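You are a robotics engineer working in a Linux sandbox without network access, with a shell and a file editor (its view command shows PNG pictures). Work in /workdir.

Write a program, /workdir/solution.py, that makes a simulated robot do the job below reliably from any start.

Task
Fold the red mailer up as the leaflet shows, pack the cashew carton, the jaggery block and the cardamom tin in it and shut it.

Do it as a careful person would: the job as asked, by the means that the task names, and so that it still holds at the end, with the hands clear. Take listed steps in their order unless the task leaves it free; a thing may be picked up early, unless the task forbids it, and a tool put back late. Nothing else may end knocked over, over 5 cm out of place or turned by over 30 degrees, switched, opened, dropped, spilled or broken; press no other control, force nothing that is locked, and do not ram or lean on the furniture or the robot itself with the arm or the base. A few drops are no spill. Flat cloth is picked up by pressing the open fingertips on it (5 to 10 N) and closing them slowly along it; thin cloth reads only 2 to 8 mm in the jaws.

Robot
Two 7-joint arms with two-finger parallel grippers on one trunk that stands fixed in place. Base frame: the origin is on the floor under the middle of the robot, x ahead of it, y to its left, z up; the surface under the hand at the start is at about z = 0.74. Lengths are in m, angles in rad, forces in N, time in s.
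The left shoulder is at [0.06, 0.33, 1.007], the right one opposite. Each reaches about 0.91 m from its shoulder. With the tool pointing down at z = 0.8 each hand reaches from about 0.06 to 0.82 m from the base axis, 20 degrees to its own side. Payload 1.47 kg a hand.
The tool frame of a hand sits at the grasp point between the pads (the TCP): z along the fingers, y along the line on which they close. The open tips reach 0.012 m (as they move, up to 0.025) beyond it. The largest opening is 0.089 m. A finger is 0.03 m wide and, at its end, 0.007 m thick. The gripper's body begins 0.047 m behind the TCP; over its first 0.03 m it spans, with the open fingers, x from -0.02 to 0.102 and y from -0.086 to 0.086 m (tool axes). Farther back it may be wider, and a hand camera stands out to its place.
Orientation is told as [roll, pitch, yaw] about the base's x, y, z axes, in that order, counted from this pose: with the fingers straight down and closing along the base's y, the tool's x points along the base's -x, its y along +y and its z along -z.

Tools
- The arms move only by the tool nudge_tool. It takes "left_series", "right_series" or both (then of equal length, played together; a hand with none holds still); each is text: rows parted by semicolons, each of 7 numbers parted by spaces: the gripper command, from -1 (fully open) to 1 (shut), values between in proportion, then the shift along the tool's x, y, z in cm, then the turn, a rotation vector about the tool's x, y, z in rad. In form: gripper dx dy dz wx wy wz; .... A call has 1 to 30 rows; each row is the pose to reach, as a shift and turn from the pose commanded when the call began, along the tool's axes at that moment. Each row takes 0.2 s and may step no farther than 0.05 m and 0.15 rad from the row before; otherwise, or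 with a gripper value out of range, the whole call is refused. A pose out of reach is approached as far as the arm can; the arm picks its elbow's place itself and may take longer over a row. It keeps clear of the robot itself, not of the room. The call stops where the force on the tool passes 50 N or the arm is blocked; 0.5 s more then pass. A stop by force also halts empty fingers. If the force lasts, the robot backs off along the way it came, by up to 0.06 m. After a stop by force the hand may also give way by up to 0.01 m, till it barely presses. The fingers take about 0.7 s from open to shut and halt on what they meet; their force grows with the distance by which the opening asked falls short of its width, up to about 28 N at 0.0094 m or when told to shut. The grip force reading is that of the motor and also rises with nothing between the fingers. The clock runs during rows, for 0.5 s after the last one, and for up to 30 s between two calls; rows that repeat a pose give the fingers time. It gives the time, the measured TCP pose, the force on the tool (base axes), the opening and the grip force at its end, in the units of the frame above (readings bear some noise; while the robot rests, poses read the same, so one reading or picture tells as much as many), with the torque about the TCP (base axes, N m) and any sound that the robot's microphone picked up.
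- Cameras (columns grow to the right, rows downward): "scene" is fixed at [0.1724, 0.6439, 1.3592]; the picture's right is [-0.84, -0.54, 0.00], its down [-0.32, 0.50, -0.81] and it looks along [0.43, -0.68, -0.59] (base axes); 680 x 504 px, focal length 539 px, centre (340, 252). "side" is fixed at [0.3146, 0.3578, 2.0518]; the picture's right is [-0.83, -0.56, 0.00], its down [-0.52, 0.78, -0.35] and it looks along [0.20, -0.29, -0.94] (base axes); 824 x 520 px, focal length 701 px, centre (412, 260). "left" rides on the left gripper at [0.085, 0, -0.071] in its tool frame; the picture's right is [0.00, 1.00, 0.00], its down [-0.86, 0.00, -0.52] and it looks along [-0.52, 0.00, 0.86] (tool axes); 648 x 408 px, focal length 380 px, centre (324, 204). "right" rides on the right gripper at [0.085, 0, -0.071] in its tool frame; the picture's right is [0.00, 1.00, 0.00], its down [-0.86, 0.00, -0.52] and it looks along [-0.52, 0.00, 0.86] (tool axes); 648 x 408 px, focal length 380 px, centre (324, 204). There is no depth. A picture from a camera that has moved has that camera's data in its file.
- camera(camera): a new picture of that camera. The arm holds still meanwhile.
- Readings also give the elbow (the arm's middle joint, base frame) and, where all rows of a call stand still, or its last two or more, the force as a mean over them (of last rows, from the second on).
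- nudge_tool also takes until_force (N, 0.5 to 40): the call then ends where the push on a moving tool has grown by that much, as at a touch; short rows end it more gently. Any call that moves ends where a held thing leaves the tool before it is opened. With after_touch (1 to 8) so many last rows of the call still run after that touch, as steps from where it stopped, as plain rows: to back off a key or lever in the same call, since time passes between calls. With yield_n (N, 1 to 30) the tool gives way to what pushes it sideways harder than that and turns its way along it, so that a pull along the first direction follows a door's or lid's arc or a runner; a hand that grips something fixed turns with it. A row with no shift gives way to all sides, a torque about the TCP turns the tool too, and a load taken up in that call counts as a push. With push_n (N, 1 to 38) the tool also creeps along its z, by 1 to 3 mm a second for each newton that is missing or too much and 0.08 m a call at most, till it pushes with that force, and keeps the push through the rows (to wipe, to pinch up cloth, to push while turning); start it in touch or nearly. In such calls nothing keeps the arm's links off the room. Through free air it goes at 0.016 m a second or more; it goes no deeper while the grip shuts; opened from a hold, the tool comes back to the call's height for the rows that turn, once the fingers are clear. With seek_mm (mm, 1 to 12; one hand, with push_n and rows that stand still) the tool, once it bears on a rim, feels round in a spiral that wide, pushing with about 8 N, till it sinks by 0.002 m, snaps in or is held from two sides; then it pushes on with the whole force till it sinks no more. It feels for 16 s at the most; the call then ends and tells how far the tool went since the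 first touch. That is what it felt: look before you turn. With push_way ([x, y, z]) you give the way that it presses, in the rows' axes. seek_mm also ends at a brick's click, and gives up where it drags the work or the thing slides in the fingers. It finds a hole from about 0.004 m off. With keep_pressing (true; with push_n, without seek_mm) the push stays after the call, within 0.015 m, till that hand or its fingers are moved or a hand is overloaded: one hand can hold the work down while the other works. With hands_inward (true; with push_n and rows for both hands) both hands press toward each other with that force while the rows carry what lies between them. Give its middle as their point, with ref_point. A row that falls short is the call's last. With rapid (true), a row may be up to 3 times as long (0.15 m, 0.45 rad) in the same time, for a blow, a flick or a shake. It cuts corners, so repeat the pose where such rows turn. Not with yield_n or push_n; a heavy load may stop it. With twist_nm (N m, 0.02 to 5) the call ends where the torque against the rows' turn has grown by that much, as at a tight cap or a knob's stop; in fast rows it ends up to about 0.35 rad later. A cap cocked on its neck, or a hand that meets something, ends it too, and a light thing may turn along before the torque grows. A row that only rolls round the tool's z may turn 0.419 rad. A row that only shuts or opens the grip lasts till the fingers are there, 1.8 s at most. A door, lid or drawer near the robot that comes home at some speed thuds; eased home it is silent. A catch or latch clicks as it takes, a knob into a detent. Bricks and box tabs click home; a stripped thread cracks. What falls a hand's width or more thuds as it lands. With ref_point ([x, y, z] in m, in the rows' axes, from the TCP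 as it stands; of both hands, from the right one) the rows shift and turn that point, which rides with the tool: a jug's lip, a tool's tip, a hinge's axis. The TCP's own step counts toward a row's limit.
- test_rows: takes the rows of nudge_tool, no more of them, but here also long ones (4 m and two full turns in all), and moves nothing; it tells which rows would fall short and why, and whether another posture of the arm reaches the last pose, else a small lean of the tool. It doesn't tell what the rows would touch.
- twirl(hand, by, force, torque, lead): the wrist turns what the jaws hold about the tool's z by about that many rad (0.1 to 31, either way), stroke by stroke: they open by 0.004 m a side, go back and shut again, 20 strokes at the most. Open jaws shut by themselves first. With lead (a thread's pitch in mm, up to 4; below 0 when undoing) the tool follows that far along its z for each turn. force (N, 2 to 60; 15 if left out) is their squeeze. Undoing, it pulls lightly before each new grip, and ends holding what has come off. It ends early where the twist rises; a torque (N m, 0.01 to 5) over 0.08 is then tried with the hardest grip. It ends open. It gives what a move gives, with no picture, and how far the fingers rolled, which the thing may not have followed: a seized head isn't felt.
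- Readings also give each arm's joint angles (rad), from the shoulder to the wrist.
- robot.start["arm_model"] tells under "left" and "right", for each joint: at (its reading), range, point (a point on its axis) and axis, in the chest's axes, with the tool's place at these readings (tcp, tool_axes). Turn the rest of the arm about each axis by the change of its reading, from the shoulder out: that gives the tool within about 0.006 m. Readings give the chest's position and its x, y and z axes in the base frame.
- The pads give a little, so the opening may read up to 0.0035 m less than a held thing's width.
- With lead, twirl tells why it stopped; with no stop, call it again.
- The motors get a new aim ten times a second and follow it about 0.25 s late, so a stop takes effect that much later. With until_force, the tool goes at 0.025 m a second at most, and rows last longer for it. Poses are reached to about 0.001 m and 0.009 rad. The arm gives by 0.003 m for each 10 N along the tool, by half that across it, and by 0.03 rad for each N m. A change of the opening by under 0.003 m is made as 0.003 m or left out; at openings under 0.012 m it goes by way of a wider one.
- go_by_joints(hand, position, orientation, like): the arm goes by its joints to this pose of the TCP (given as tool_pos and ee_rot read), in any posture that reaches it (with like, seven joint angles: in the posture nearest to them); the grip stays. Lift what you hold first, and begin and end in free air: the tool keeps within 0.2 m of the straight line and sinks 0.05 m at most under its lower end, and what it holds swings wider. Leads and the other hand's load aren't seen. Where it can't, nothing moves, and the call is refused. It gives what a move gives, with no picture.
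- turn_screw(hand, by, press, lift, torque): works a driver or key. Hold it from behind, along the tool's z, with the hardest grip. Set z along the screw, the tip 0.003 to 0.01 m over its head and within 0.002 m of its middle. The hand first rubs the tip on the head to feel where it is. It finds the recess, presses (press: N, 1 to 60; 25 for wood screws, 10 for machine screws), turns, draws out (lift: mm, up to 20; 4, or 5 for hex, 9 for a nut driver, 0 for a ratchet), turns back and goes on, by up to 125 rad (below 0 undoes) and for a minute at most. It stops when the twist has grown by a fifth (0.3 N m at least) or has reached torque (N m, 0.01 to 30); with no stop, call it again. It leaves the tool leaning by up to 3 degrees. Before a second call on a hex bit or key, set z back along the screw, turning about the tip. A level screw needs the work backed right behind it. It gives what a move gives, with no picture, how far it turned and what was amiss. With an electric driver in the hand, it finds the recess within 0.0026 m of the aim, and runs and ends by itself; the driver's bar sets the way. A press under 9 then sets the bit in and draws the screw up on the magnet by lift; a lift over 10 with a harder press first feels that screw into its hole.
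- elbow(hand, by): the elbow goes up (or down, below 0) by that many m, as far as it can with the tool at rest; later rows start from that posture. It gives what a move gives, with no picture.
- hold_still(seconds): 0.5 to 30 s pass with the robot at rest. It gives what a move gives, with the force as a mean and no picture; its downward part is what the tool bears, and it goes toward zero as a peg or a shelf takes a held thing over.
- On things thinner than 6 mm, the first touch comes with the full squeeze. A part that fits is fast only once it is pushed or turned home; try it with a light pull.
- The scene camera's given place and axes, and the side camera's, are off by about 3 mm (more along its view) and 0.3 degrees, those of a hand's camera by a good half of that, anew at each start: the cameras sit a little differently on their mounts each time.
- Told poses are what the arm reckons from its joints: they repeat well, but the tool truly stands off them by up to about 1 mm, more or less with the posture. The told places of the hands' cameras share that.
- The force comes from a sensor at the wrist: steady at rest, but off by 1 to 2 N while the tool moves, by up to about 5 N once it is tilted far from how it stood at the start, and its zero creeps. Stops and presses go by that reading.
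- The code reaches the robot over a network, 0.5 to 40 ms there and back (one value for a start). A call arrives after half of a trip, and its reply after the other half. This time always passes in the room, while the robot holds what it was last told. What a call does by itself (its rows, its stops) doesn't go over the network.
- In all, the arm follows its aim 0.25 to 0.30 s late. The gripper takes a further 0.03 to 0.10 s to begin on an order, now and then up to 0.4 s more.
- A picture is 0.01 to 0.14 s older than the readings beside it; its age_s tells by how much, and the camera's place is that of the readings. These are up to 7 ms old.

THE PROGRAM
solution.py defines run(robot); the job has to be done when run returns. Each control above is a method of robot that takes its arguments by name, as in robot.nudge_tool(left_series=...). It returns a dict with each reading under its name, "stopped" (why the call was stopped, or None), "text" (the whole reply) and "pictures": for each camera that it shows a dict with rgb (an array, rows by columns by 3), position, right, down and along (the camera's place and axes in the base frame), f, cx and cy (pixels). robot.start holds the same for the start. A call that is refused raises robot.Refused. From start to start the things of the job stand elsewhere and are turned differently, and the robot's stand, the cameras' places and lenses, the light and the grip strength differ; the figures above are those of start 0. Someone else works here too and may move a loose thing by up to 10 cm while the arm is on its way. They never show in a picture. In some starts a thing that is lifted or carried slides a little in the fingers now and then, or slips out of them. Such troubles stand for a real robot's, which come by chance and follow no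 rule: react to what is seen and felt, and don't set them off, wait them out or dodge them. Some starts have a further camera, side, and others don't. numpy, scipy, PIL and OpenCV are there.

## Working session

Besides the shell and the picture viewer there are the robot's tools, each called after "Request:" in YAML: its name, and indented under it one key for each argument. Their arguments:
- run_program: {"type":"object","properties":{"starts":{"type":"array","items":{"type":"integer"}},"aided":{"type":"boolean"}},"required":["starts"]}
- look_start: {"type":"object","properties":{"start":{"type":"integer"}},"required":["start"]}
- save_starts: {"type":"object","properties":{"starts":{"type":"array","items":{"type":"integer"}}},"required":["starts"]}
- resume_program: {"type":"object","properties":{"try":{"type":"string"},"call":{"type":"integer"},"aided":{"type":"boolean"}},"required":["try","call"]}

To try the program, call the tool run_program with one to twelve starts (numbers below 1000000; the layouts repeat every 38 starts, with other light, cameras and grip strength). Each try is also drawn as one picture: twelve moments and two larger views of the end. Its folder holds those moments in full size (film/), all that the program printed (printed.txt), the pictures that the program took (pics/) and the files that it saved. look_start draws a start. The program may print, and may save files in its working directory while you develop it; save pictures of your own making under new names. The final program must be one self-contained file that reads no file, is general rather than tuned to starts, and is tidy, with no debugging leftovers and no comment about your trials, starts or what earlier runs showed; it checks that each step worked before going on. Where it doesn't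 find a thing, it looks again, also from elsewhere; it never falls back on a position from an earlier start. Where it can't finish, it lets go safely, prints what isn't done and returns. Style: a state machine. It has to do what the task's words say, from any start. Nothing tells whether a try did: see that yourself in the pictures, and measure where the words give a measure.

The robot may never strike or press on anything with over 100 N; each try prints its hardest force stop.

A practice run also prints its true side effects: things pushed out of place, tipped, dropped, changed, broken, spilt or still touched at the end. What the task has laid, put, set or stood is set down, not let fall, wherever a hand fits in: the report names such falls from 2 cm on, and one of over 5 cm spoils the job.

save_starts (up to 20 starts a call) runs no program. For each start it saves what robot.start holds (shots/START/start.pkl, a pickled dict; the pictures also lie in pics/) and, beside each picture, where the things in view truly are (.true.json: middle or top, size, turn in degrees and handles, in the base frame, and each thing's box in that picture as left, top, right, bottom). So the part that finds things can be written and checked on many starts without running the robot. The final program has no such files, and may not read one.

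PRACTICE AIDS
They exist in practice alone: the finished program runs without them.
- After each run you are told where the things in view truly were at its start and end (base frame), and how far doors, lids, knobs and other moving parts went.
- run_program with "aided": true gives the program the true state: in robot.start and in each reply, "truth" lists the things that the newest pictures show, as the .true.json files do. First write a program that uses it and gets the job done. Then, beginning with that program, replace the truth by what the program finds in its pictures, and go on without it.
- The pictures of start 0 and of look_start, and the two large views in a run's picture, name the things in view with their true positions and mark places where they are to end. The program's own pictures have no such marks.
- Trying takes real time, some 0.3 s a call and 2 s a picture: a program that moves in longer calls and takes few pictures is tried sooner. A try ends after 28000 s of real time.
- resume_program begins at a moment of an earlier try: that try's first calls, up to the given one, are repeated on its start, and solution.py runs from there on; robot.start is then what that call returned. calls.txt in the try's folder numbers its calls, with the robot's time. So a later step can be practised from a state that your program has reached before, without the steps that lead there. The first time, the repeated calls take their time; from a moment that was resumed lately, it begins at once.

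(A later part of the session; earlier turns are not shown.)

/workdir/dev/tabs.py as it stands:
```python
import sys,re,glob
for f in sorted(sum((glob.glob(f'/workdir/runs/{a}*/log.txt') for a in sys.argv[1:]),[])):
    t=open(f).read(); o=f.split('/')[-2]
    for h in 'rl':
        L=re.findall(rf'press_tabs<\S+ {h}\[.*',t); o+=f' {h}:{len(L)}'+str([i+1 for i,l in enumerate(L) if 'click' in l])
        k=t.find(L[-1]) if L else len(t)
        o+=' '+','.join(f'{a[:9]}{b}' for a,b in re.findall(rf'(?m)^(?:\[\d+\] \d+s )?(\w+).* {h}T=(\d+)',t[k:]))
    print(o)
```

Request:
run_program:
  starts: [3,4,13,16,24,32,34,7]
  aided: true

```text
start 3: the program ran to its end; ended at 768 s after 411 calls; force stops 0; side effects: none; picture: runs/060_start3/film.png
truly, at the start (base frame, m): red mailer middle [0.572, 0.297, 0.741], turned -81.0 degrees; cashew carton middle [0.644, -0.183, 0.758], turned -151.0 degrees; red mailer inside top [0.576, 0.298, 0.743], turned -81.0 degrees; jaggery block middle [0.593, -0.102, 0.758], turned -144.0 degrees; cardamom tin middle [0.694, -0.264, 0.758], turned -148.0 degrees; goods board middle [0.644, -0.183, 0.744], turned -148.0 degrees; red mailer right front ear middle [0.5, 0.168, 0.741], turned to -0.0 degrees (shut 90.0, open 0.0); red mailer front wall middle [0.48, 0.282, 0.741], turned to 0.0 degrees (shut 90.0, open 0.0); red mailer right outer wall middle [0.592, 0.171, 0.741], turned to -0.0 degrees (shut 90.0, open 0.0); folded red t-shirt middle [0.662, -0.568, 0.771], turned -89.0 degrees; red mailer right wall top middle [0.598, 0.134, 0.741], turned to 0.0 degrees (shut 90.0, open 0.0); folded teal t-shirt middle [0.665, -0.564, 0.75], turned -91.0 degrees; red mailer right inner wall middle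 [0.604, 0.098, 0.741], turned to 0.0 degrees (shut 90.0, open 0.0); red mailer left front ear middle [0.463, 0.397, 0.741], turned to -0.0 degrees (shut 90.0, open 0.0); red mailer right back ear middle [0.681, 0.197, 0.741], turned to 0.0 degrees (shut 90.0, open 0.0); red mailer left outer wall middle [0.552, 0.423, 0.741], turned to -0.0 degrees (shut 90.0, open 0.0)
truly, at the end (base frame, m): red mailer middle [0.549, 0.198, 0.741], turned -86.0 degrees; red mailer left wall top middle [0.542, 0.288, 0.81], turned to 85.8 degrees (shut 90.0, open 0.0); red mailer left lid wing middle [0.544, 0.28, 0.782], turned to 89.1 degrees (shut 90.0, open 0.0); red mailer left outer wall middle [0.542, 0.291, 0.776], turned to 89.6 degrees (shut 90.0, open 0.0); red mailer left inner wall middle [0.543, 0.284, 0.777], turned to 93.6 degrees (shut 90.0, open 0.0); red mailer right wall top middle [0.556, 0.108, 0.81], turned to 85.1 degrees (shut 90.0, open 0.0); red mailer lid middle [0.549, 0.198, 0.807], turned to 91.2 degrees (shut 90.0, open 0.0); red mailer right lid wing middle [0.556, 0.116, 0.782], turned to 89.1 degrees (shut 90.0, open 0.0); red mailer right front ear middle [0.523, 0.105, 0.775], turned to 89.5 degrees (shut 90.0, open 0.0); red mailer right inner wall middle [0.556, 0.111, 0.777], turned to 94.3 degrees (shut 90.0, open 0.0); red mailer right outer wall middle [0.556, 0.104, 0.776], turned to 89.6 degrees (shut 90.0, open 0.0); red mailer back wall middle [0.607, 0.202, 0.776], turned to 91.1 degrees (shut 90.0, open 0.0); red mailer tuck flap middle [0.493, 0.193, 0.774], turned to 88.5 degrees (shut 90.0, open 0.0); red mailer front wall middle [0.49, 0.193, 0.775], turned to 89.2 degrees (shut 90.0, open 0.0); goods board middle [0.644,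 -0.183, 0.744], turned -148.0 degrees; blue napkin middle [0.842, 0.619, 0.754], its own corners [[0.864, 0.65, 0.741], [0.917, 0.598, 0.742], [0.89, 0.567, 0.749], [0.75, 0.702, 0.741]], 33% lying open
truly, parts that move: red mailer right front ear turns from 90 (shut) to 0 (open) degrees: -0 at the start, -4 to 156.3 on the way, 89.5 at the end; red mailer front wall turns from 90 (shut) to 0 (open) degrees: 0 at the start, 0 to 136.6 on the way, 89.2 at the end; red mailer right outer wall turns from 90 (shut) to 0 (open) degrees: -0 at the start, -0.1 to 90.5 on the way, 89.6 at the end; red mailer right wall top turns from 90 (shut) to 0 (open) degrees: 0 at the start, -2.7 to 89.3 on the way, 85.1 at the end; red mailer right inner wall turns from 90 (shut) to 0 (open) degrees: 0 at the start, 0 to 140.1 on the way, 94.3 at the end; red mailer left front ear turns from 90 (shut) to 0 (open) degrees: -0 at the start, -4 to 152.8 on the way, 89.5 at the end; red mailer right back ear turns from 90 (shut) to 0 (open) degrees: 0 at the start, -6.8 to 149 on the way, 89.5 at the end; red mailer left outer wall turns from 90 (shut) to 0 (open) degrees: -0 at the start, -0 to 90.4 on the way, 89.6 at the end
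raise_front: stopped in row 8 (right hand): the arm was blocked (hand on something outside); the commanded pose is now the measured one
The mailer is folded, packed and shut.
end F=89 lfe=90 lO=90 rfe=90 rbe=90 rO=90 rT=85 rI=94 B=91 lT=86 L=91 rW=89 lbe=90 lI=94 lW=89 K=88

start 4: the program ran to its end; ended at 755 s after 403 calls; force stops 0; side effects: none; picture: runs/060_start4/film.png
truly, at the start (base frame, m): red mailer middle [0.604, 0.241, 0.741], turned -49.0 degrees; cashew carton middle [0.692, -0.076, 0.758], turned 73.0 degrees; red mailer inside top [0.607, 0.243, 0.743], turned -49.0 degrees; jaggery block middle [0.784, -0.1, 0.758], turned 80.0 degrees; cardamom tin middle [0.6, -0.052, 0.758], turned 76.0 degrees; red mailer left front ear middle [0.459, 0.269, 0.741], turned to -0.0 degrees (shut 90.0, open 0.0); red mailer front wall middle [0.534, 0.18, 0.741], turned to 0.0 degrees (shut 90.0, open 0.0); red mailer left outer wall middle [0.521, 0.337, 0.741], turned to -0.0 degrees (shut 90.0, open 0.0); red mailer left wall top middle [0.496, 0.365, 0.741], turned to 0.0 degrees (shut 90.0, open 0.0); red mailer left inner wall middle [0.472, 0.393, 0.741], turned to 0.0 degrees (shut 90.0, open 0.0); goods board middle [0.692, -0.076, 0.744], turned 76.0 degrees; red mailer right front ear middle [0.611, 0.093, 0.741], turned to -0.0 degrees (shut 90.0, open 0.0); red mailer left back ear middle [0.597, 0.389, 0.741], turned to 0.0 degrees (shut 90.0, open 0.0); red mailer back wall middle [0.675, 0.302, 0.741], turned to -0.0 degrees (shut 90.0, open 0.0); red mailer right outer wall middle [0.687, 0.144, 0.741], turned to -0.0 degrees (shut 90.0, open 0.0); red mailer right wall top middle [0.712, 0.116, 0.741],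 turned to 0.0 degrees (shut 90.0, open 0.0)
truly, at the end (base frame, m): red mailer middle [0.553, 0.237, 0.741], turned -87.0 degrees; red mailer left wall top middle [0.547, 0.327, 0.81], turned to 87.6 degrees (shut 90.0, open 0.0); red mailer left lid wing middle [0.549, 0.32, 0.782], turned to 89.1 degrees (shut 90.0, open 0.0); red mailer left outer wall middle [0.547, 0.331, 0.776], turned to 89.6 degrees (shut 90.0, open 0.0); red mailer left inner wall middle [0.548, 0.324, 0.776], turned to 91.8 degrees (shut 90.0, open 0.0); red mailer right wall top middle [0.558, 0.147, 0.81], turned to 83.8 degrees (shut 90.0, open 0.0); red mailer lid middle [0.553, 0.237, 0.807], turned to 91.2 degrees (shut 90.0, open 0.0); red mailer right front ear middle [0.525, 0.145, 0.775], turned to 89.5 degrees (shut 90.0, open 0.0); red mailer right lid wing middle [0.558, 0.155, 0.782], turned to 89.1 degrees (shut 90.0, open 0.0); red mailer right inner wall middle [0.558, 0.151, 0.777], turned to 95.5 degrees (shut 90.0, open 0.0); red mailer right outer wall middle [0.558, 0.144, 0.776], turned to 89.6 degrees (shut 90.0, open 0.0); red mailer tuck flap middle [0.496, 0.234, 0.774], turned to 88.4 degrees (shut 90.0, open 0.0); red mailer front wall middle [0.493, 0.234, 0.775], turned to 89.2 degrees (shut 90.0, open 0.0); red mailer back wall middle [0.611, 0.241, 0.776], turned to 91.1 degrees (shut 90.0, open 0.0); goods board middle [0.692, -0.076, 0.744], turned 76.0 degrees; blue napkin middle [0.793, 0.619, 0.754], its own corners [[0.814, 0.649, 0.741], [0.868, 0.597, 0.742], [0.84, 0.567, 0.749], [0.701, 0.701, 0.741]], 33% lying open
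truly, parts that move: red mailer left front ear turns from 90 (shut) to 0 (open) degrees: -0 at the start, -3.2 to 153.6 on the way, 89.5 at the end; red mailer front wall turns from 90 (shut) to 0 (open) degrees: 0 at the start, 0 to 136.2 on the way, 89.2 at the end; red mailer left outer wall turns from 90 (shut) to 0 (open) degrees: -0 at the start, -0 to 90.5 on the way, 89.6 at the end; red mailer left wall top turns from 90 (shut) to 0 (open) degrees: 0 at the start, -2.8 to 88.9 on the way, 87.6 at the end; red mailer left inner wall turns from 90 (shut) to 0 (open) degrees: 0 at the start, 0 to 140.6 on the way, 91.8 at the end; red mailer right front ear turns from 90 (shut) to 0 (open) degrees: -0 at the start, -3.2 to 153.1 on the way, 89.5 at the end; red mailer left back ear turns from 90 (shut) to 0 (open) degrees: 0 at the start, -6 to 149.6 on the way, 89.5 at the end; red mailer back wall turns from 90 (shut) to 0 (open) degrees: -0 at the start, -0 to 91.1 on the way, 91.1 at the end
The mailer is folded, packed and shut.
end F=89 B=91 lfe=90 lbe=90 lO=90 lT=88 lI=92 rfe=90 rO=90 rT=84 lW=89 L=91 rbe=90 K=88 rI=96 rW=89

start 13: the program ran to its end; ended at 731 s after 388 calls; force stops 1, the hardest at 70 N; side effects: none; picture: runs/060_start13/film.png
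truly, at the start (base frame, m): red mailer middle [0.579, 0.25, 0.741], turned -35.0 degrees; cashew carton middle [0.618, -0.158, 0.758], turned -80.0 degrees; red mailer inside top [0.581, 0.253, 0.743], turned -35.0 degrees; jaggery block middle [0.526, -0.179, 0.758], turned -73.0 degrees; cardamom tin middle [0.711, -0.137, 0.758], turned -77.0 degrees; red mailer left front ear middle [0.431, 0.24, 0.741], turned to -0.0 degrees (shut 90.0, open 0.0); goods board middle [0.618, -0.158, 0.744], turned -77.0 degrees; red mailer left outer wall middle [0.474, 0.322, 0.741], turned to -0.0 degrees (shut 90.0, open 0.0); red mailer left wall top middle [0.443, 0.343, 0.741], turned to 0.0 degrees (shut 90.0, open 0.0); red mailer front wall middle [0.526, 0.173, 0.741], turned to 0.0 degrees (shut 90.0, open 0.0); red mailer left inner wall middle [0.413, 0.364, 0.741], turned to 0.0 degrees (shut 90.0, open 0.0); red mailer left back ear middle [0.535, 0.391, 0.741], turned to 0.0 degrees (shut 90.0, open 0.0); red mailer back wall middle [0.631, 0.326, 0.741], turned to -0.0 degrees (shut 90.0, open 0.0); red mailer right front ear middle [0.622, 0.108, 0.741], turned to -0.0 degrees (shut 90.0, open 0.0); red mailer right outer wall middle [0.684, 0.177, 0.741], turned to -0.0 degrees (shut 90.0, open 0.0)
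truly, at the end (base frame, m): red mailer middle [0.546, 0.13, 0.741], turned -89.0 degrees; red mailer left wall top middle [0.544, 0.22, 0.81], turned to 89.0 degrees (shut 90.0, open 0.0); red mailer left lid wing middle [0.545, 0.212, 0.782], turned to 89.1 degrees (shut 90.0, open 0.0); red mailer left outer wall middle [0.544, 0.223, 0.776], turned to 89.6 degrees (shut 90.0, open 0.0); red mailer left inner wall middle [0.544, 0.216, 0.776], turned to 90.4 degrees (shut 90.0, open 0.0); red mailer right wall top middle [0.547, 0.04, 0.81], turned to 84.5 degrees (shut 90.0, open 0.0); red mailer lid middle [0.546, 0.13, 0.807], turned to 91.2 degrees (shut 90.0, open 0.0); red mailer right lid wing middle [0.548, 0.047, 0.782], turned to 89.1 degrees (shut 90.0, open 0.0); red mailer right front ear middle [0.514, 0.039, 0.775], turned to 89.5 degrees (shut 90.0, open 0.0); red mailer right inner wall middle [0.547, 0.043, 0.777], turned to 94.9 degrees (shut 90.0, open 0.0); red mailer right outer wall middle [0.547, 0.036, 0.776], turned to 89.6 degrees (shut 90.0, open 0.0); red mailer tuck flap middle [0.489, 0.129, 0.774], turned to 88.4 degrees (shut 90.0, open 0.0); red mailer front wall middle [0.486, 0.129, 0.775], turned to 89.2 degrees (shut 90.0, open 0.0); red mailer back wall middle [0.604, 0.131, 0.776], turned to 91.1 degrees (shut 90.0, open 0.0); goods board middle [0.618, -0.158, 0.744], turned -77.0 degrees
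truly, parts that move: red mailer left front ear turns from 90 (shut) to 0 (open) degrees: -0 at the start, -2.2 to 152.8 on the way, 89.5 at the end; red mailer left outer wall turns from 90 (shut) to 0 (open) degrees: -0 at the start, -0 to 90.4 on the way, 89.6 at the end; red mailer left wall top turns from 90 (shut) to 0 (open) degrees: 0 at the start, -2.8 to 91.3 on the way, 89 at the end; red mailer front wall turns from 90 (shut) to 0 (open) degrees: 0 at the start, 0 to 135.5 on the way, 89.2 at the end; red mailer left inner wall turns from 90 (shut) to 0 (open) degrees: 0 at the start, 0 to 140.1 on the way, 90.4 at the end; red mailer left back ear turns from 90 (shut) to 0 (open) degrees: 0 at the start, -6.8 to 150.5 on the way, 89.5 at the end; red mailer back wall turns from 90 (shut) to 0 (open) degrees: -0 at the start, -0 to 91.1 on the way, 91.1 at the end; red mailer right front ear turns from 90 (shut) to 0 (open) degrees: -0 at the start, -2.2 to 151 on the way, 89.5 at the end
The mailer is folded, packed and shut.
end F=89 B=91 lfe=90 lbe=90 lO=90 lT=89 lI=90 rfe=90 rO=90 rT=84 lW=89 L=91 rbe=90 K=88 rI=95 rW=89

start 16: the program ran to its end; ended at 742 s after 394 calls; force stops 1, the hardest at 51 N; side effects: none; picture: runs/060_start16/film.png
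truly, at the start (base frame, m): red mailer middle [0.552, 0.215, 0.741], turned -97.0 degrees; cashew carton middle [0.683, -0.137, 0.758], turned -16.0 degrees; red mailer inside top [0.556, 0.215, 0.743], turned -97.0 degrees; jaggery block middle [0.662, -0.23, 0.758], turned -9.0 degrees; cardamom tin middle [0.704, -0.045, 0.758], turned -13.0 degrees; red mailer front wall middle [0.46, 0.226, 0.741], turned to 0.0 degrees (shut 90.0, open 0.0); red mailer right front ear middle [0.447, 0.11, 0.741], turned to -0.0 degrees (shut 90.0, open 0.0); red mailer right outer wall middle [0.537, 0.088, 0.741], turned to -0.0 degrees (shut 90.0, open 0.0); red mailer left front ear middle [0.474, 0.341, 0.741], turned to -0.0 degrees (shut 90.0, open 0.0); red mailer right wall top middle [0.533, 0.051, 0.741], turned to 0.0 degrees (shut 90.0, open 0.0); red mailer back wall middle [0.644, 0.204, 0.741], turned to -0.0 degrees (shut 90.0, open 0.0); red mailer left outer wall middle [0.566, 0.342, 0.741], turned to -0.0 degrees (shut 90.0, open 0.0); red mailer right inner wall middle [0.529, 0.015, 0.741], turned to 0.0 degrees (shut 90.0, open 0.0); red mailer right back ear middle [0.629, 0.089, 0.741], turned to 0.0 degrees (shut 90.0, open 0.0); red mailer left wall top middle [0.57, 0.379, 0.741], turned to 0.0 degrees (shut 90.0, open 0.0); folded red t-shirt middle [0.562, -0.569, 0.771], turned -89.0 degrees
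truly, at the end (base frame, m): red mailer middle [0.554, 0.24, 0.741], turned -87.0 degrees; red mailer left wall top middle [0.549, 0.33, 0.809], turned to 92.8 degrees (shut 90.0, open 0.0); red mailer left lid wing middle [0.551, 0.322, 0.782], turned to 89.1 degrees (shut 90.0, open 0.0); red mailer left outer wall middle [0.549, 0.333, 0.776], turned to 89.6 degrees (shut 90.0, open 0.0); red mailer left inner wall middle [0.549, 0.326, 0.776], turned to 86.6 degrees (shut 90.0, open 0.0); red mailer right wall top middle [0.559, 0.15, 0.81], turned to 85.4 degrees (shut 90.0, open 0.0); red mailer lid middle [0.554, 0.24, 0.807], turned to 91.2 degrees (shut 90.0, open 0.0); red mailer right front ear middle [0.526, 0.148, 0.775], turned to 89.5 degrees (shut 90.0, open 0.0); red mailer right lid wing middle [0.56, 0.158, 0.782], turned to 89.1 degrees (shut 90.0, open 0.0); red mailer right inner wall middle [0.559, 0.154, 0.777], turned to 94.0 degrees (shut 90.0, open 0.0); red mailer right outer wall middle [0.559, 0.147, 0.776], turned to 89.6 degrees (shut 90.0, open 0.0); red mailer tuck flap middle [0.498, 0.237, 0.774], turned to 88.4 degrees (shut 90.0, open 0.0); red mailer front wall middle [0.495, 0.237, 0.775], turned to 89.2 degrees (shut 90.0, open 0.0); red mailer back wall middle [0.612, 0.243, 0.776], turned to 91.1 degrees (shut 90.0, open 0.0); blue napkin middle [0.742, 0.619, 0.754], its own corners [[0.764, 0.65, 0.741], [0.817, 0.598, 0.742], [0.79, 0.567, 0.749], [0.65, 0.702, 0.741]], 33% lying open; goods board middle [0.683, -0.137, 0.744], turned -13.0 degrees
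truly, parts that move: red mailer front wall turns from 90 (shut) to 0 (open) degrees: 0 at the start, 0 to 136.8 on the way, 89.2 at the end; red mailer right front ear turns from 90 (shut) to 0 (open) degrees: -0 at the start, -4.3 to 152.4 on the way, 89.5 at the end; red mailer right outer wall turns from 90 (shut) to 0 (open) degrees: -0 at the start, -0.1 to 90.5 on the way, 89.6 at the end; red mailer left front ear turns from 90 (shut) to 0 (open) degrees: -0 at the start, -4.3 to 152.9 on the way, 89.5 at the end; red mailer right wall top turns from 90 (shut) to 0 (open) degrees: 0 at the start, -2.7 to 89.5 on the way, 85.4 at the end; red mailer back wall turns from 90 (shut) to 0 (open) degrees: -0 at the start, -0 to 91.1 on the way, 91.1 at the end; red mailer left outer wall turns from 90 (shut) to 0 (open) degrees: -0 at the start, -0 to 90.4 on the way, 89.6 at the end; red mailer right inner wall turns from 90 (shut) to 0 (open) degrees: 0 at the start, 0 to 140.6 on the way, 94 at the end
The mailer is folded, packed and shut.
end F=89 B=91 lfe=90 lO=90 lT=93 rfe=90 rO=90 rT=85 rI=94 lI=87 rbe=90 rW=89 L=91 lbe=90 lW=89 K=88

start 24: the program ran to its end; ended at 746 s after 402 calls; force stops 0; side effects: none; picture: runs/060_start24/film.png
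truly, at the start (base frame, m): red mailer middle [0.433, 0.244, 0.741], turned -116.0 degrees; cashew carton middle [0.565, -0.194, 0.758], turned 65.0 degrees; red mailer inside top [0.436, 0.242, 0.743], turned -116.0 degrees; jaggery block middle [0.653, -0.229, 0.758], turned 72.0 degrees; cardamom tin middle [0.477, -0.158, 0.758], turned 68.0 degrees; red mailer right outer wall middle [0.377, 0.129, 0.741], turned to -0.0 degrees (shut 90.0, open 0.0); red mailer back wall middle [0.516, 0.203, 0.741], turned to -0.0 degrees (shut 90.0, open 0.0); goods board middle [0.565, -0.194, 0.744], turned 68.0 degrees; red mailer right back ear middle [0.464, 0.099, 0.741], turned to 0.0 degrees (shut 90.0, open 0.0); red mailer front wall middle [0.349, 0.285, 0.741], turned to 0.0 degrees (shut 90.0, open 0.0); red mailer right wall top middle [0.36, 0.096, 0.741], turned to 0.0 degrees (shut 90.0, open 0.0); red mailer right front ear middle [0.299, 0.18, 0.741], turned to -0.0 degrees (shut 90.0, open 0.0); red mailer right inner wall middle [0.344, 0.063, 0.741], turned to 0.0 degrees (shut 90.0, open 0.0); red mailer left outer wall middle [0.488, 0.358, 0.741], turned to -0.0 degrees (shut 90.0, open 0.0); red mailer lid middle [0.598, 0.163, 0.741], turned to -0.0 degrees (shut 90.0, open 0.0); red mailer left back ear middle [0.566, 0.308, 0.741], turned to 0.0 degrees (shut 90.0, open 0.0)
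truly, at the end (base frame, m): red mailer middle [0.552, 0.149, 0.741], turned -87.0 degrees; red mailer left wall top middle [0.547, 0.239, 0.81], turned to 85.1 degrees (shut 90.0, open 0.0); red mailer left lid wing middle [0.548, 0.232, 0.782], turned to 89.1 degrees (shut 90.0, open 0.0); red mailer left outer wall middle [0.546, 0.243, 0.776], turned to 89.6 degrees (shut 90.0, open 0.0); red mailer left inner wall middle [0.547, 0.236, 0.777], turned to 94.3 degrees (shut 90.0, open 0.0); red mailer right wall top middle [0.557, 0.059, 0.81], turned to 81.6 degrees (shut 90.0, open 0.0); red mailer lid middle [0.552, 0.149, 0.807], turned to 91.2 degrees (shut 90.0, open 0.0); red mailer right front ear middle [0.524, 0.057, 0.775], turned to 89.5 degrees (shut 90.0, open 0.0); red mailer right lid wing middle [0.558, 0.067, 0.782], turned to 89.1 degrees (shut 90.0, open 0.0); red mailer right inner wall middle [0.557, 0.063, 0.777], turned to 97.8 degrees (shut 90.0, open 0.0); red mailer right outer wall middle [0.557, 0.056, 0.776], turned to 89.7 degrees (shut 90.0, open 0.0); red mailer tuck flap middle [0.496, 0.146, 0.774], turned to 88.4 degrees (shut 90.0, open 0.0); red mailer front wall middle [0.493, 0.146, 0.775], turned to 89.2 degrees (shut 90.0, open 0.0); red mailer back wall middle [0.61, 0.153, 0.776], turned to 91.1 degrees (shut 90.0, open 0.0); goods board middle [0.565, -0.194, 0.744], turned 68.0 degrees; mailer leaflet middle [0.932, 0.223, 0.873], turned -92.0 degrees
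truly, parts that move: red mailer right outer wall turns from 90 (shut) to 0 (open) degrees: -0 at the start, -0 to 90.4 on the way, 89.7 at the end; red mailer back wall turns from 90 (shut) to 0 (open) degrees: -0 at the start, -0 to 91.1 on the way, 91.1 at the end; red mailer right back ear turns from 90 (shut) to 0 (open) degrees: 0 at the start, 0 to 148 on the way, 89.5 at the end; red mailer front wall turns from 90 (shut) to 0 (open) degrees: 0 at the start, 0 to 138.8 on the way, 89.2 at the end; red mailer right wall top turns from 90 (shut) to 0 (open) degrees: 0 at the start, -2.6 to 85.8 on the way, 81.6 at the end; red mailer right front ear turns from 90 (shut) to 0 (open) degrees: -0 at the start, -7.9 to 152.5 on the way, 89.5 at the end; red mailer right inner wall turns from 90 (shut) to 0 (open) degrees: 0 at the start, 0 to 135.6 on the way, 97.8 at the end; red mailer left outer wall turns from 90 (shut) to 0 (open) degrees: -0 at the start, -0 to 90.4 on the way, 89.6 at the end
The mailer is folded, packed and shut.
end F=89 B=91 lfe=90 lbe=90 lO=90 rfe=90 rbe=90 rO=90 rT=82 rI=98 lT=85 rW=89 L=91 lI=94 lW=89 K=88

start 32: the program ran to its end; ended at 729 s after 400 calls; force stops 0; side effects: none; picture: runs/060_start32/film.png
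truly, at the start (base frame, m): red mailer middle [0.563, 0.244, 0.741], turned -77.0 degrees; cashew carton middle [0.614, -0.162, 0.758], turned -31.0 degrees; red mailer inside top [0.567, 0.244, 0.743], turned -77.0 degrees; jaggery block middle [0.57, -0.246, 0.758], turned -24.0 degrees; cardamom tin middle [0.658, -0.078, 0.758], turned -28.0 degrees; red mailer left outer wall middle [0.535, 0.368, 0.741], turned to -0.0 degrees (shut 90.0, open 0.0); red mailer left wall top middle [0.527, 0.405, 0.741], turned to 0.0 degrees (shut 90.0, open 0.0); red mailer left back ear middle [0.627, 0.377, 0.741], turned to 0.0 degrees (shut 90.0, open 0.0); red mailer left inner wall middle [0.519, 0.44, 0.741], turned to 0.0 degrees (shut 90.0, open 0.0); red mailer left front ear middle [0.448, 0.337, 0.741], turned to -0.0 degrees (shut 90.0, open 0.0); red mailer back wall middle [0.654, 0.264, 0.741], turned to -0.0 degrees (shut 90.0, open 0.0); red mailer front wall middle [0.473, 0.223, 0.741], turned to 0.0 degrees (shut 90.0, open 0.0); red mailer left lid wing middle [0.72, 0.389, 0.741], turned to 0.0 degrees (shut 90.0, open 0.0); red mailer lid middle [0.743, 0.284, 0.741], turned to -0.0 degrees (shut 90.0, open 0.0); red mailer right outer wall middle [0.591, 0.119, 0.741], turned to -0.0 degrees (shut 90.0, open 0.0); red mailer right back ear middle [0.678, 0.15, 0.741], turned to 0.0 degrees (shut 90.0, open 0.0)
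truly, at the end (base frame, m): red mailer middle [0.55, 0.218, 0.741], turned -88.0 degrees; red mailer left wall top middle [0.546, 0.309, 0.81], turned to 86.1 degrees (shut 90.0, open 0.0); red mailer left lid wing middle [0.548, 0.301, 0.782], turned to 89.1 degrees (shut 90.0, open 0.0); red mailer left outer wall middle [0.546, 0.312, 0.776], turned to 89.6 degrees (shut 90.0, open 0.0); red mailer left inner wall middle [0.546, 0.305, 0.776], turned to 93.3 degrees (shut 90.0, open 0.0); red mailer right wall top middle [0.553, 0.128, 0.81], turned to 83.2 degrees (shut 90.0, open 0.0); red mailer lid middle [0.55, 0.218, 0.807], turned to 91.2 degrees (shut 90.0, open 0.0); red mailer right front ear middle [0.52, 0.127, 0.775], turned to 89.5 degrees (shut 90.0, open 0.0); red mailer right lid wing middle [0.554, 0.136, 0.782], turned to 89.1 degrees (shut 90.0, open 0.0); red mailer right inner wall middle [0.553, 0.132, 0.777], turned to 96.1 degrees (shut 90.0, open 0.0); red mailer right outer wall middle [0.554, 0.125, 0.776], turned to 89.6 degrees (shut 90.0, open 0.0); red mailer tuck flap middle [0.493, 0.216, 0.774], turned to 88.5 degrees (shut 90.0, open 0.0); red mailer front wall middle [0.49, 0.216, 0.775], turned to 89.2 degrees (shut 90.0, open 0.0); red mailer back wall middle [0.608, 0.221, 0.776], turned to 91.1 degrees (shut 90.0, open 0.0); goods board middle [0.614, -0.162, 0.744], turned -28.0 degrees; blue napkin middle [0.792, 0.619, 0.754], its own corners [[0.814, 0.65, 0.741], [0.867, 0.598, 0.742], [0.84, 0.567, 0.749], [0.7, 0.702, 0.741]], 33% lying open
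truly, parts that move: red mailer left outer wall turns from 90 (shut) to 0 (open) degrees: -0 at the start, -0 to 90.4 on the way, 89.6 at the end; red mailer left wall top turns from 90 (shut) to 0 (open) degrees: 0 at the start, -2.8 to 88.6 on the way, 86.1 at the end; red mailer left back ear turns from 90 (shut) to 0 (open) degrees: 0 at the start, 0 to 146.8 on the way, 89.5 at the end; red mailer left inner wall turns from 90 (shut) to 0 (open) degrees: 0 at the start, 0 to 140 on the way, 93.3 at the end; red mailer left front ear turns from 90 (shut) to 0 (open) degrees: -0 at the start, -3.2 to 152.8 on the way, 89.5 at the end; red mailer back wall turns from 90 (shut) to 0 (open) degrees: -0 at the start, -0 to 91.1 on the way, 91.1 at the end; red mailer front wall turns from 90 (shut) to 0 (open) degrees: 0 at the start, 0 to 136.2 on the way, 89.2 at the end; red mailer left lid wing turns from 90 (shut) to 0 (open) degrees: 0 at the start, -0.2 to 97.8 on the way, 89.1 at the end
The mailer is folded, packed and shut.
end F=89 B=91 lfe=90 lO=90 lT=86 lI=93 rfe=90 rO=90 rT=83 rI=96 L=91 rbe=90 rW=89 lbe=90 lW=89 K=88

start 34: the program ran to its end; ended at 716 s after 385 calls; force stops 0; side effects: none; picture: runs/060_start34/film.png
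truly, at the start (base frame, m): red mailer middle [0.477, 0.179, 0.741], turned -17.0 degrees; cashew carton middle [0.581, -0.226, 0.758], turned 168.0 degrees; red mailer inside top [0.478, 0.183, 0.743], turned -17.0 degrees; jaggery block middle [0.595, -0.132, 0.758], turned 175.0 degrees; cardamom tin middle [0.567, -0.32, 0.758], turned 171.0 degrees; red mailer front wall middle [0.449, 0.09, 0.741], turned to 0.0 degrees (shut 90.0, open 0.0); red mailer left outer wall middle [0.355, 0.217, 0.741], turned to -0.0 degrees (shut 90.0, open 0.0); red mailer left front ear middle [0.338, 0.126, 0.741], turned to -0.0 degrees (shut 90.0, open 0.0); red mailer back wall middle [0.505, 0.268, 0.741], turned to -0.0 degrees (shut 90.0, open 0.0); red mailer left wall top middle [0.32, 0.228, 0.741], turned to -0.0 degrees (shut 90.0, open 0.0); red mailer left back ear middle [0.393, 0.301, 0.741], turned to 0.0 degrees (shut 90.0, open 0.0); red mailer left inner wall middle [0.285, 0.239, 0.741], turned to -0.0 degrees (shut 90.0, open 0.0); red mailer right outer wall middle [0.598, 0.14, 0.741], turned to -0.0 degrees (shut 90.0, open 0.0); red mailer right front ear middle [0.56, 0.056, 0.741], turned to -0.0 degrees (shut 90.0, open 0.0); goods board middle [0.581, -0.226, 0.744], turned 171.0 degrees; red mailer right back ear middle [0.615, 0.231, 0.741], turned to 0.0 degrees (shut 90.0, open 0.0)
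truly, at the end (base frame, m): red mailer middle [0.551, 0.151, 0.741], turned -86.0 degrees; red mailer left wall top middle [0.544, 0.241, 0.81], turned to 83.6 degrees (shut 90.0, open 0.0); red mailer left lid wing middle [0.546, 0.233, 0.782], turned to 89.1 degrees (shut 90.0, open 0.0); red mailer left outer wall middle [0.544, 0.244, 0.776], turned to 89.6 degrees (shut 90.0, open 0.0); red mailer left inner wall middle [0.545, 0.237, 0.777], turned to 95.7 degrees (shut 90.0, open 0.0); red mailer right wall top middle [0.558, 0.061, 0.81], turned to 86.2 degrees (shut 90.0, open 0.0); red mailer lid middle [0.551, 0.151, 0.807], turned to 91.2 degrees (shut 90.0, open 0.0); red mailer right front ear middle [0.525, 0.059, 0.775], turned to 89.5 degrees (shut 90.0, open 0.0); red mailer right lid wing middle [0.558, 0.069, 0.782], turned to 89.1 degrees (shut 90.0, open 0.0); red mailer right inner wall middle [0.557, 0.065, 0.776], turned to 93.2 degrees (shut 90.0, open 0.0); red mailer right outer wall middle [0.558, 0.058, 0.776], turned to 89.6 degrees (shut 90.0, open 0.0); red mailer tuck flap middle [0.495, 0.147, 0.774], turned to 88.4 degrees (shut 90.0, open 0.0); red mailer front wall middle [0.492, 0.147, 0.775], turned to 89.2 degrees (shut 90.0, open 0.0); red mailer back wall middle [0.609, 0.155, 0.776], turned to 91.1 degrees (shut 90.0, open 0.0); goods board middle [0.581, -0.226, 0.744], turned 171.0 degrees; blue napkin middle [0.692, 0.569, 0.754], its own corners [[0.714, 0.6, 0.741], [0.767, 0.548, 0.742], [0.74, 0.517, 0.749], [0.6, 0.652, 0.741]], 33% lying open
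truly, parts that move: red mailer front wall turns from 90 (shut) to 0 (open) degrees: 0 at the start, 0 to 137.7 on the way, 89.2 at the end; red mailer left outer wall turns from 90 (shut) to 0 (open) degrees: -0 at the start, -0 to 90.4 on the way, 89.6 at the end; red mailer left front ear turns from 90 (shut) to 0 (open) degrees: -0 at the start, -5.8 to 152.2 on the way, 89.5 at the end; red mailer back wall turns from 90 (shut) to 0 (open) degrees: -0 at the start, -0 to 91.1 on the way, 91.1 at the end; red mailer left wall top turns from 90 (shut) to 0 (open) degrees: -0 at the start, -2.7 to 85.2 on the way, 83.6 at the end; red mailer left back ear turns from 90 (shut) to 0 (open) degrees: 0 at the start, -6.7 to 150.2 on the way, 89.5 at the end; red mailer left inner wall turns from 90 (shut) to 0 (open) degrees: -0 at the start, -0 to 140.5 on the way, 95.7 at the end; red mailer right outer wall turns from 90 (shut) to 0 (open) degrees: -0 at the start, -0.1 to 90.5 on the way, 89.6 at the end
The mailer is folded, packed and shut.
end F=89 B=91 L=91 lfe=90 lbe=90 lO=90 lT=84 lI=96 lW=89 rO=90 rfe=90 rbe=90 rT=86 K=88 rI=93 rW=89

start 7: the program ran to its end; ended at 747 s after 396 calls; force stops 0; side effects: none; picture: runs/060_start7/film.png
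truly, at the start (base frame, m): red mailer middle [0.459, 0.155, 0.741], turned -101.0 degrees; cashew carton middle [0.502, -0.255, 0.758], turned 67.0 degrees; red mailer inside top [0.463, 0.154, 0.743], turned -101.0 degrees; jaggery block middle [0.591, -0.288, 0.758], turned 74.0 degrees; cardamom tin middle [0.413, -0.222, 0.758], turned 70.0 degrees; red mailer left back ear middle [0.571, 0.252, 0.741], turned to 0.0 degrees (shut 90.0, open 0.0); red mailer left lid wing middle [0.661, 0.226, 0.741], turned to 0.0 degrees (shut 90.0, open 0.0); red mailer back wall middle [0.551, 0.138, 0.741], turned to -0.0 degrees (shut 90.0, open 0.0); red mailer lid middle [0.64, 0.12, 0.741], turned to -0.0 degrees (shut 90.0, open 0.0); red mailer left outer wall middle [0.483, 0.28, 0.741], turned to -0.0 degrees (shut 90.0, open 0.0); red mailer left wall top middle [0.49, 0.317, 0.741], turned to 0.0 degrees (shut 90.0, open 0.0); red mailer left inner wall middle [0.497, 0.353, 0.741], turned to 0.0 degrees (shut 90.0, open 0.0); goods board middle [0.502, -0.255, 0.744], turned 70.0 degrees; red mailer tuck flap middle [0.727, 0.104, 0.741], turned to -0.0 degrees (shut 90.0, open 0.0); red mailer right inner wall middle [0.421, -0.043, 0.741], turned to 0.0 degrees (shut 90.0, open 0.0); red mailer left front ear middle [0.391, 0.287, 0.741], turned to -0.0 degrees (shut 90.0, open 0.0)
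truly, at the end (base frame, m): red mailer left wall top middle [0.557, 0.174, 0.81], turned to 88.6 degrees (shut 90.0, open 0.0); red mailer left lid wing middle [0.559, 0.166, 0.782], turned to 89.1 degrees (shut 90.0, open 0.0); red mailer left outer wall middle [0.557, 0.177, 0.776], turned to 89.6 degrees (shut 90.0, open 0.0); red mailer left inner wall middle [0.558, 0.17, 0.776], turned to 90.8 degrees (shut 90.0, open 0.0); red mailer right wall top middle [0.57, -0.006, 0.81], turned to 85.9 degrees (shut 90.0, open 0.0); red mailer lid middle [0.564, 0.084, 0.807], turned to 91.2 degrees (shut 90.0, open 0.0); red mailer right front ear middle [0.537, -0.009, 0.775], turned to 89.5 degrees (shut 90.0, open 0.0); red mailer right lid wing middle [0.571, 0.001, 0.782], turned to 89.1 degrees (shut 90.0, open 0.0); red mailer tuck flap middle [0.508, 0.08, 0.774], turned to 88.4 degrees (shut 90.0, open 0.0); red mailer front wall middle [0.505, 0.079, 0.775], turned to 89.2 degrees (shut 90.0, open 0.0); red mailer right inner wall middle [0.57, -0.003, 0.777], turned to 93.5 degrees (shut 90.0, open 0.0); red mailer right outer wall middle [0.57, -0.01, 0.776], turned to 89.6 degrees (shut 90.0, open 0.0); red mailer back wall middle [0.622, 0.088, 0.776], turned to 91.1 degrees (shut 90.0, open 0.0); goods board middle [0.502, -0.255, 0.744], turned 70.0 degrees; mailer leaflet middle [0.931, 0.09, 0.873], turned -91.0 degrees; blue napkin middle [0.692, 0.569, 0.754], its own corners [[0.714, 0.6, 0.741], [0.767, 0.548, 0.742], [0.74, 0.517, 0.749], [0.6, 0.652, 0.741]], 33% lying open
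truly, parts that move: red mailer left back ear turns from 90 (shut) to 0 (open) degrees: 0 at the start, -6.9 to 146.5 on the way, 89.5 at the end; red mailer left lid wing turns from 90 (shut) to 0 (open) degrees: 0 at the start, -0.1 to 97.5 on the way, 89.1 at the end; red mailer back wall turns from 90 (shut) to 0 (open) degrees: -0 at the start, -0 to 91.1 on the way, 91.1 at the end; red mailer lid turns from 90 (shut) to 0 (open) degrees: -0 at the start, -7.2 to 91.2 on the way, 91.2 at the end; red mailer left outer wall turns from 90 (shut) to 0 (open) degrees: -0 at the start, -0 to 90.5 on the way, 89.6 at the end; red mailer left wall top turns from 90 (shut) to 0 (open) degrees: 0 at the start, -2.8 to 90.1 on the way, 88.6 at the end; red mailer left inner wall turns from 90 (shut) to 0 (open) degrees: 0 at the start, 0 to 140.4 on the way, 90.8 at the end; red mailer tuck flap turns from 90 (shut) to 0 (open) degrees: -0 at the start, -0.1 to 105.2 on the way, 88.4 at the end
The mailer is folded, packed and shut.
end F=89 B=91 lfe=90 lO=90 lT=89 lI=91 rfe=90 rO=90 rT=86 rI=94 lbe=90 rbe=90 rW=89 L=91 lW=89 K=88
```

```bash
cd /workdir; cat dev/lg.sh; for s in 3 13 16; do echo == $s; grep -n -i "stopped in row" runs/060_start$s/printed.txt | grep -v "as much as was asked" | cut -c1-330; done; python3 dev/tabs.py 060
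```

```text
#!/bin/bash
# lg.sh RUN START from to [width]
grep -v "^\[[0-9]*\] [0-9]*s find_" /workdir/runs/$1_start$2/log.txt | awk -v a=$3 -v b=$4 '{ if (match($0,/^\[[0-9]+\]/)) n=substr($0,2,RLENGTH-2)+0; if (n>=a && n<=b) print }' | sed -e "$([ -z "$Q" ] && echo 's/ q\[[^]]*\]//g' || echo 's/zzz//')" -e 's/ m\[0 0 0\]//' -e 's/out of reach, approached as far as the arm can/OOR/' -e 's/ (1 is at the shoulder)//' | cut -c1-${5:-260}
== 3
1:raise_front: stopped in row 8 (right hand): the arm was blocked (hand on something outside); the commanded pose is now the measured one
== 13
== 16
060_start13 r:0[]  l:0[] 
060_start16 r:0[]  l:0[] 
060_start24 r:0[]  l:0[] 
060_start3 r:0[]  l:0[] 
060_start32 r:0[]  l:0[] 
060_start34 r:0[]  l:0[] 
060_start4 r:0[]  l:0[] 
060_start7 r:0[]  l:0[] 
```

View /workdir/runs/060_start3/film.png

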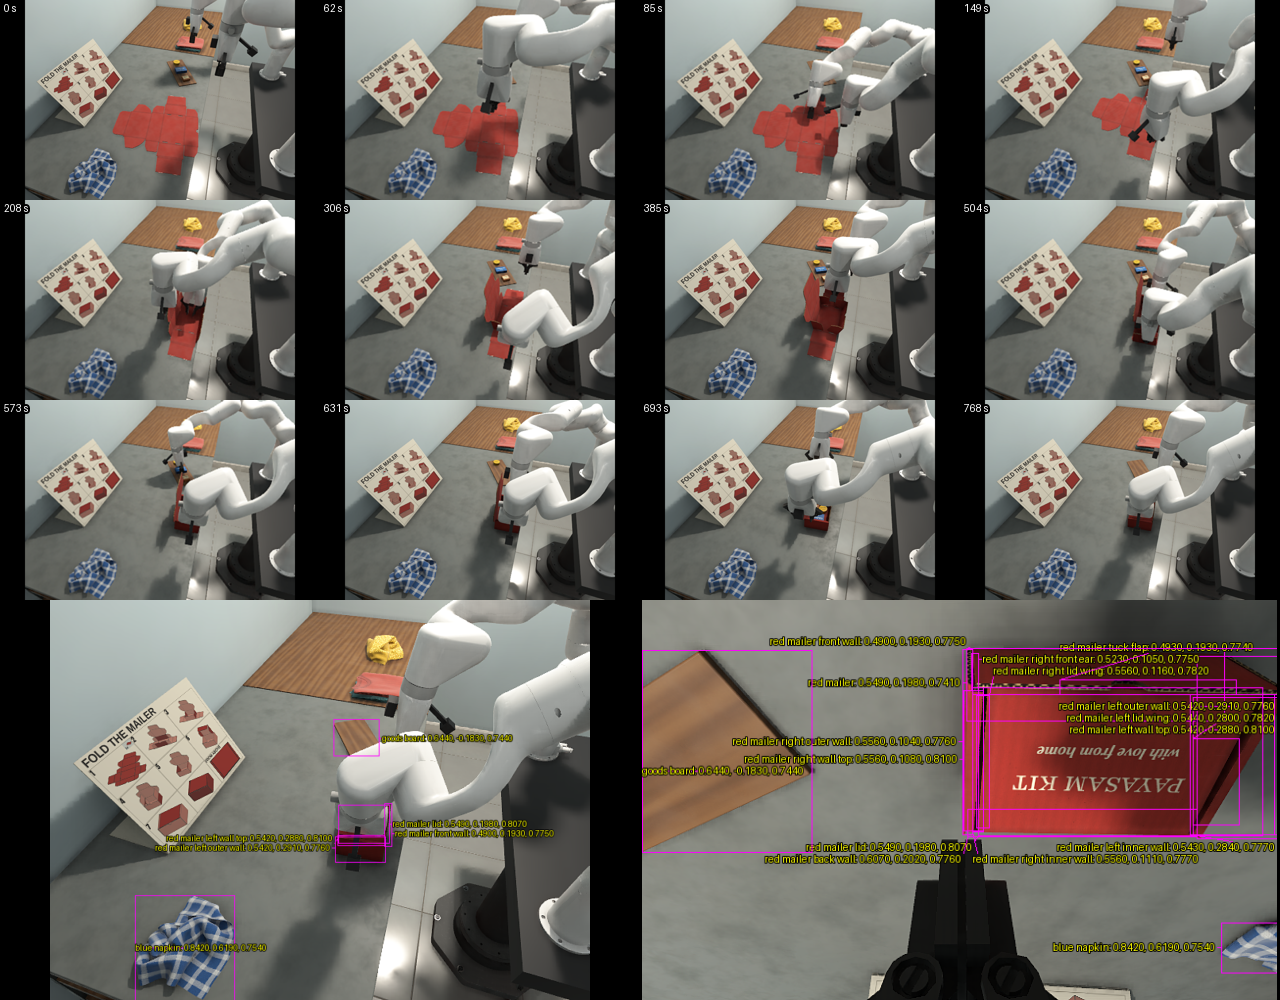

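```bash
cd /workdir && Q=1 dev/lg.sh 060 3 0 45 330 | head -60; for s in 13 16; do echo == $s; grep -n -i "force on the tool\|passed 50\|stopped" runs/060_start$s/log.txt | grep -v "as much as" | cut -c1-400; done
```

```text
## >> survey [0] 0s
[1] 1s rearrange<survey l[200.4 389.6 289.5][0 0 0] F[-0.3 0. 0.5] w88.9 q[0.7 -0.4 -0.2 2.2 -0.1 1.3 -2.7] m[-297 572 9]
[2] 3s rearrange<survey r[200.2 389.5 289.9][0 0 0] F[-0.1 0.1 -0.2] w88.9 q[0.4 -0.4 -0. 2.2 -0. 1.3 -2.8] m[-297 572 9]
[3] 3s views<views left m[-297 572 9]
[4] 3s views<views right m[-297 572 9]
[5] 3s views<views scene m[-297 572 9]
[6] 3s views<views side m[-297 572 9]
  look2 s278 at[-299 570 9] d[-238.3 88.6 9. ] F-0 B-0 L0 e[-2.5 -1.5 -0.1]
  good2 cas [486.7 -3.6 18.5] 110 e[-1. -1.1 0.5]
  good2 jag [399.4 -42.2 18.5] 117 e[-0.2 -1.9 0.5]
  good2 car [574.4 33.3 18. ] 80 e[-1.2 -0.9 0. ]
## >> raise_front [6] 3s
[7] 32s raise_front l[-37.9 -165. 168.7][135 0 0] F[0. -0.2 0.4] w21.6 q[0.2 -0.3 0. 2.5 0. 1. -0.4] r[172.9 -1.5 131.1][151 26 -3] F[0.5 0.1 0.] w15.6 q[0.5 0.7 0.1 1.4 0.4 0.9 -0.3] m[3 1 0]
[8] 33s raise_front l[-28. -156.1 130.3][180 0 0] F[0.2 -0.1 0.] w0.0 q[0.1 -0.2 0.1 2.5 0. 0.9 0.3] r[111. 52.4 98.6][180 31 -4] F[0.2 -0. 0.1] w0.0 q[0.6 1.1 0. 0.9 0.5 1. 0.2] m[3 1 0]
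[9] 33s views<views left m[3 1 0]
[10] 33s views<views right m[3 1 0]
[11] 33s views<views scene m[3 1 0]
[12] 33s views<views side m[3 1 0]
  look8 s330 at[-298 571 9] d[1.3 0.8 0.1] F0 B0 L-1 e[-1.2 -0.7 -0. ]
[13] 38s raise_front r[61.2 22.3 32.5][180 31 -4] F[0.1 -0.2 -0.4] w0.0 q[0.7 1.1 0.1 0.9 0.5 0.8 0.2] m[1 1 0]
[14] 39s hold_down<raise_front r[59.7 21.4 12.5][180 31 -4] F[0.2 -0. 0.2] w0.0 q[0.7 1.2 0.1 0.9 0.5 0.8 0.2] m[1 1 0]
[15] 41s touch<hold_down r[59.1 22.2 5.5][180 31 -4] F[-0.1 0.1 1.2] w0.0 q[0.7 1.2 0.1 0.9 0.5 0.8 0.2] TOUCH m[1 1 0]
[16] 43s push<hold_down r[59.4 22.7 5.7][180 33 -5] F[0.5 -0.9 2.7] w0.0 q[0.6 1.2 0.1 1. 0.5 0.7 0.2] !!stopped in row 8 (right hand): the arm was blocked (hand on something outside); the commanded pose is now the measured one m[1 1 0]
## raise_front: stopped in row 8 (right hand): the arm was blocked (hand on something outside); the commanded pose is now the measured one
[17] 45s release<let_go l[-26.6 -156.6 175.3][180 0 0] F[0.1 -0.1 0.] w20.0 q[0.1 -0.3 0.1 2.4 0. 1. 0.3] m[1 1 0]
[18] 46s let_go l[-26.8 -156.4 175.2][180 0 0] F[-0.1 -0. 0.] w20.0 q[0.1 -0.3 0.1 2.4 0. 1. 0.3] m[1 1 0]
[19] 48s let_go l[223.9 -39.4 149.6][180 0 0] F[-0.3 -0. 0.3] w20.0 q[-0.2 0.1 -0.2 2.1 0. 1. -0.3] m[1 1 0]
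[20] 50s release<let_go r[83.9 18.4 41.3][180 33 -5] F[0.2 0.3 0.2] w20.0 q[0.6 1. 0.1 1.1 0.6 0.7 0.1] m[2 1 0]
[21] 52s let_go r[83.7 19. 148.5][180 33 -5] F[-0.2 0.2 0.] w20.0 q[0.6 0.9 0.1 1.1 0.5 0.9 0.2] m[2 1 0]
[22] 54s let_go r[223.5 -39.4 148.3][180 33 -5] F[-0. -0.1 0.] w20.0 q[0.4 0.5 0.2 1.7 0.7 0.8 -0.1] m[2 1 0]
[23] 56s rearrange<take_stock l[21.6 -189.8 269.8][171 0 0] F[-0.1 -0.3 0.2] w20.0 q[0.1 -0.5 0. 2.3 0. 1.3 0.1] m[2 1 0]
[24] 58s rearrange<take_stock r[549.8 -281.7 270.1][189 0 0] F[-0. -0.1 0.2] w20.0 q[0.1 -0.5 0. 2.3 0. 1.3 0.1] m[2 1 0]
[25] 62s take_stock l[131.1 1.1 290.7][261 0 0] F[-0.2 -0.3 -0.2] w0.0 q[-0.2 0.1 -0. 1.7 0. 1.4 1.4] r[127.2 -39. 288.7][279 8 -11] F[0.1 0.1 -0.1] w0.0 q[0.6 0.7 0.4 1. -0.3 1.3 2.5] m[2 1 0]
[26] 62s views<views left m[2 1 0]
[27] 62s views<views right m[2 1 0]
[28] 62s views<views scene m[2 1 0]
[29] 62s views<views side m[2 1 0]
  look25 s450 at[-297 572 9] d[0.9 0.3 0.2] F1 B0 L-0 e[-1.4 -0.2 -0. ]
## >> raise_front [29] 62s
[30] 69s raise_front l[-26.6 -156.7 130.7][180 0 0] F[0. -0.2 0.4] w0.0 q[0.1 -0.2 0.1 2.5 0. 0.9 0.4] r[109. 51.1 99.7][180 31 -4] F[0.2 0.1 -0.2] w0.0 q[0.3 1.2 0.8 0.9 -0.3 0.9 0.5] m[1 0 0]
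[31] 69s views<views left m[1 0 0]
[32] 69s views<views right m[1 0 0]
[33] 69s views<views scene m[1 0 0]
[34] 69s views<views side m[1 0 0]
  look30 s321 at[-297 572 9] d[ 0.2 -0.1 -0. ] F0 B0 L-1 e[-1.3 -0.5 0. ]
[35] 74s raise_front r[59.3 21.7 34.4][180 31 -4] F[0.1 -0.1 0.] w0.0 q[0.3 1.3 0.8 0.9 -0.4 0.8 0.6] m[1 0 0]
[36] 75s hold_down<raise_front r[59.9 22. 10.8][180 31 -4] F[0. -0.5 0.4] w0.0 q[0.4 1.3 0.8 0.9 -0.4 0.7 0.6] m[1 0 0]
[37] 77s touch<hold_down r[59.8 23.4 5.3][180 31 -4] F[-0.2 0. 1.3] w0.0 q[0.4 1.3 0.8 0.9 -0.4 0.7 0.6] TOUCH m[1 0 0]
[38] 79s push<hold_down r[60. 23. 3.5][180 33 -5] F[0.5 -3. 36.5] w0.0 q[0.3 1.3 0.8 1. -0.4 0.7 0.5] m[1 0 0]
[39] 79s views<views left m[1 0 0]
[40] 79s views<views right m[1 0 0]
[41] 79s views<views scene m[1 0 0]
[42] 79s views<views side m[1 0 0]
  look38 s243 at[-297 572 9] d[-0.2 0.1 -0. ] F0 B0 L-1 e[-1.4 -0.4 -0. ]
[43] 85s stroke<pry l[-25.7 -150.6 15.1][180 0 0] F[-0.4 -0.2 0.2] w0.0 q[0.1 0.1 0.1 2.6 -0. 0.5 0.4] m[1 0 0]
[44] 85s stroke<pry l[-26. -151. 5.9][180 0 0] F[-0.2 0.2 0.3] w0.0 q[0.1 0.1 0.1 2.6 -0. 0.4 0.4] m[1 0 0]
[45] 87s touch<stroke l[-25.5 -151.2 -0.6][180 0 0] F[0.3 -1.5 2.5] w0.0 q[0.1 0.1 0.1 2.6 -0. 0.4 0.4] TOUCH m[1 0 0]
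== 13
270:[241] 499s press<press_tabs l[91.7 15. 14.7][1 -1 -21] F[-4.3 1. 5.5] w9.5 q[0.3 0.2 -0.1 2.5 -0.9 0.1 -2.] !!heard: click, click !!stopped in row 3 (left hand): the force on the tool passed its limit at 70 N (the readings are from after the stop); the commanded pose is now the measured one m[-2 0 1] tilt1 lT=91 lI=89
== 16
275:[246] 503s press<press_tabs l[90.1 15.6 15.3][-1 -1 -23] F[-1.2 -1.2 7.2] w9.9 q[-0.8 0.3 0.7 2.5 -1.4 0.2 -1.9] !!heard: click, click !!stopped in row 3 (left hand): the force on the tool passed its limit at 51 N (the readings are from after the stop); the commanded pose is now the measured one m[1 -1 -1] lT=94 lI=86
```

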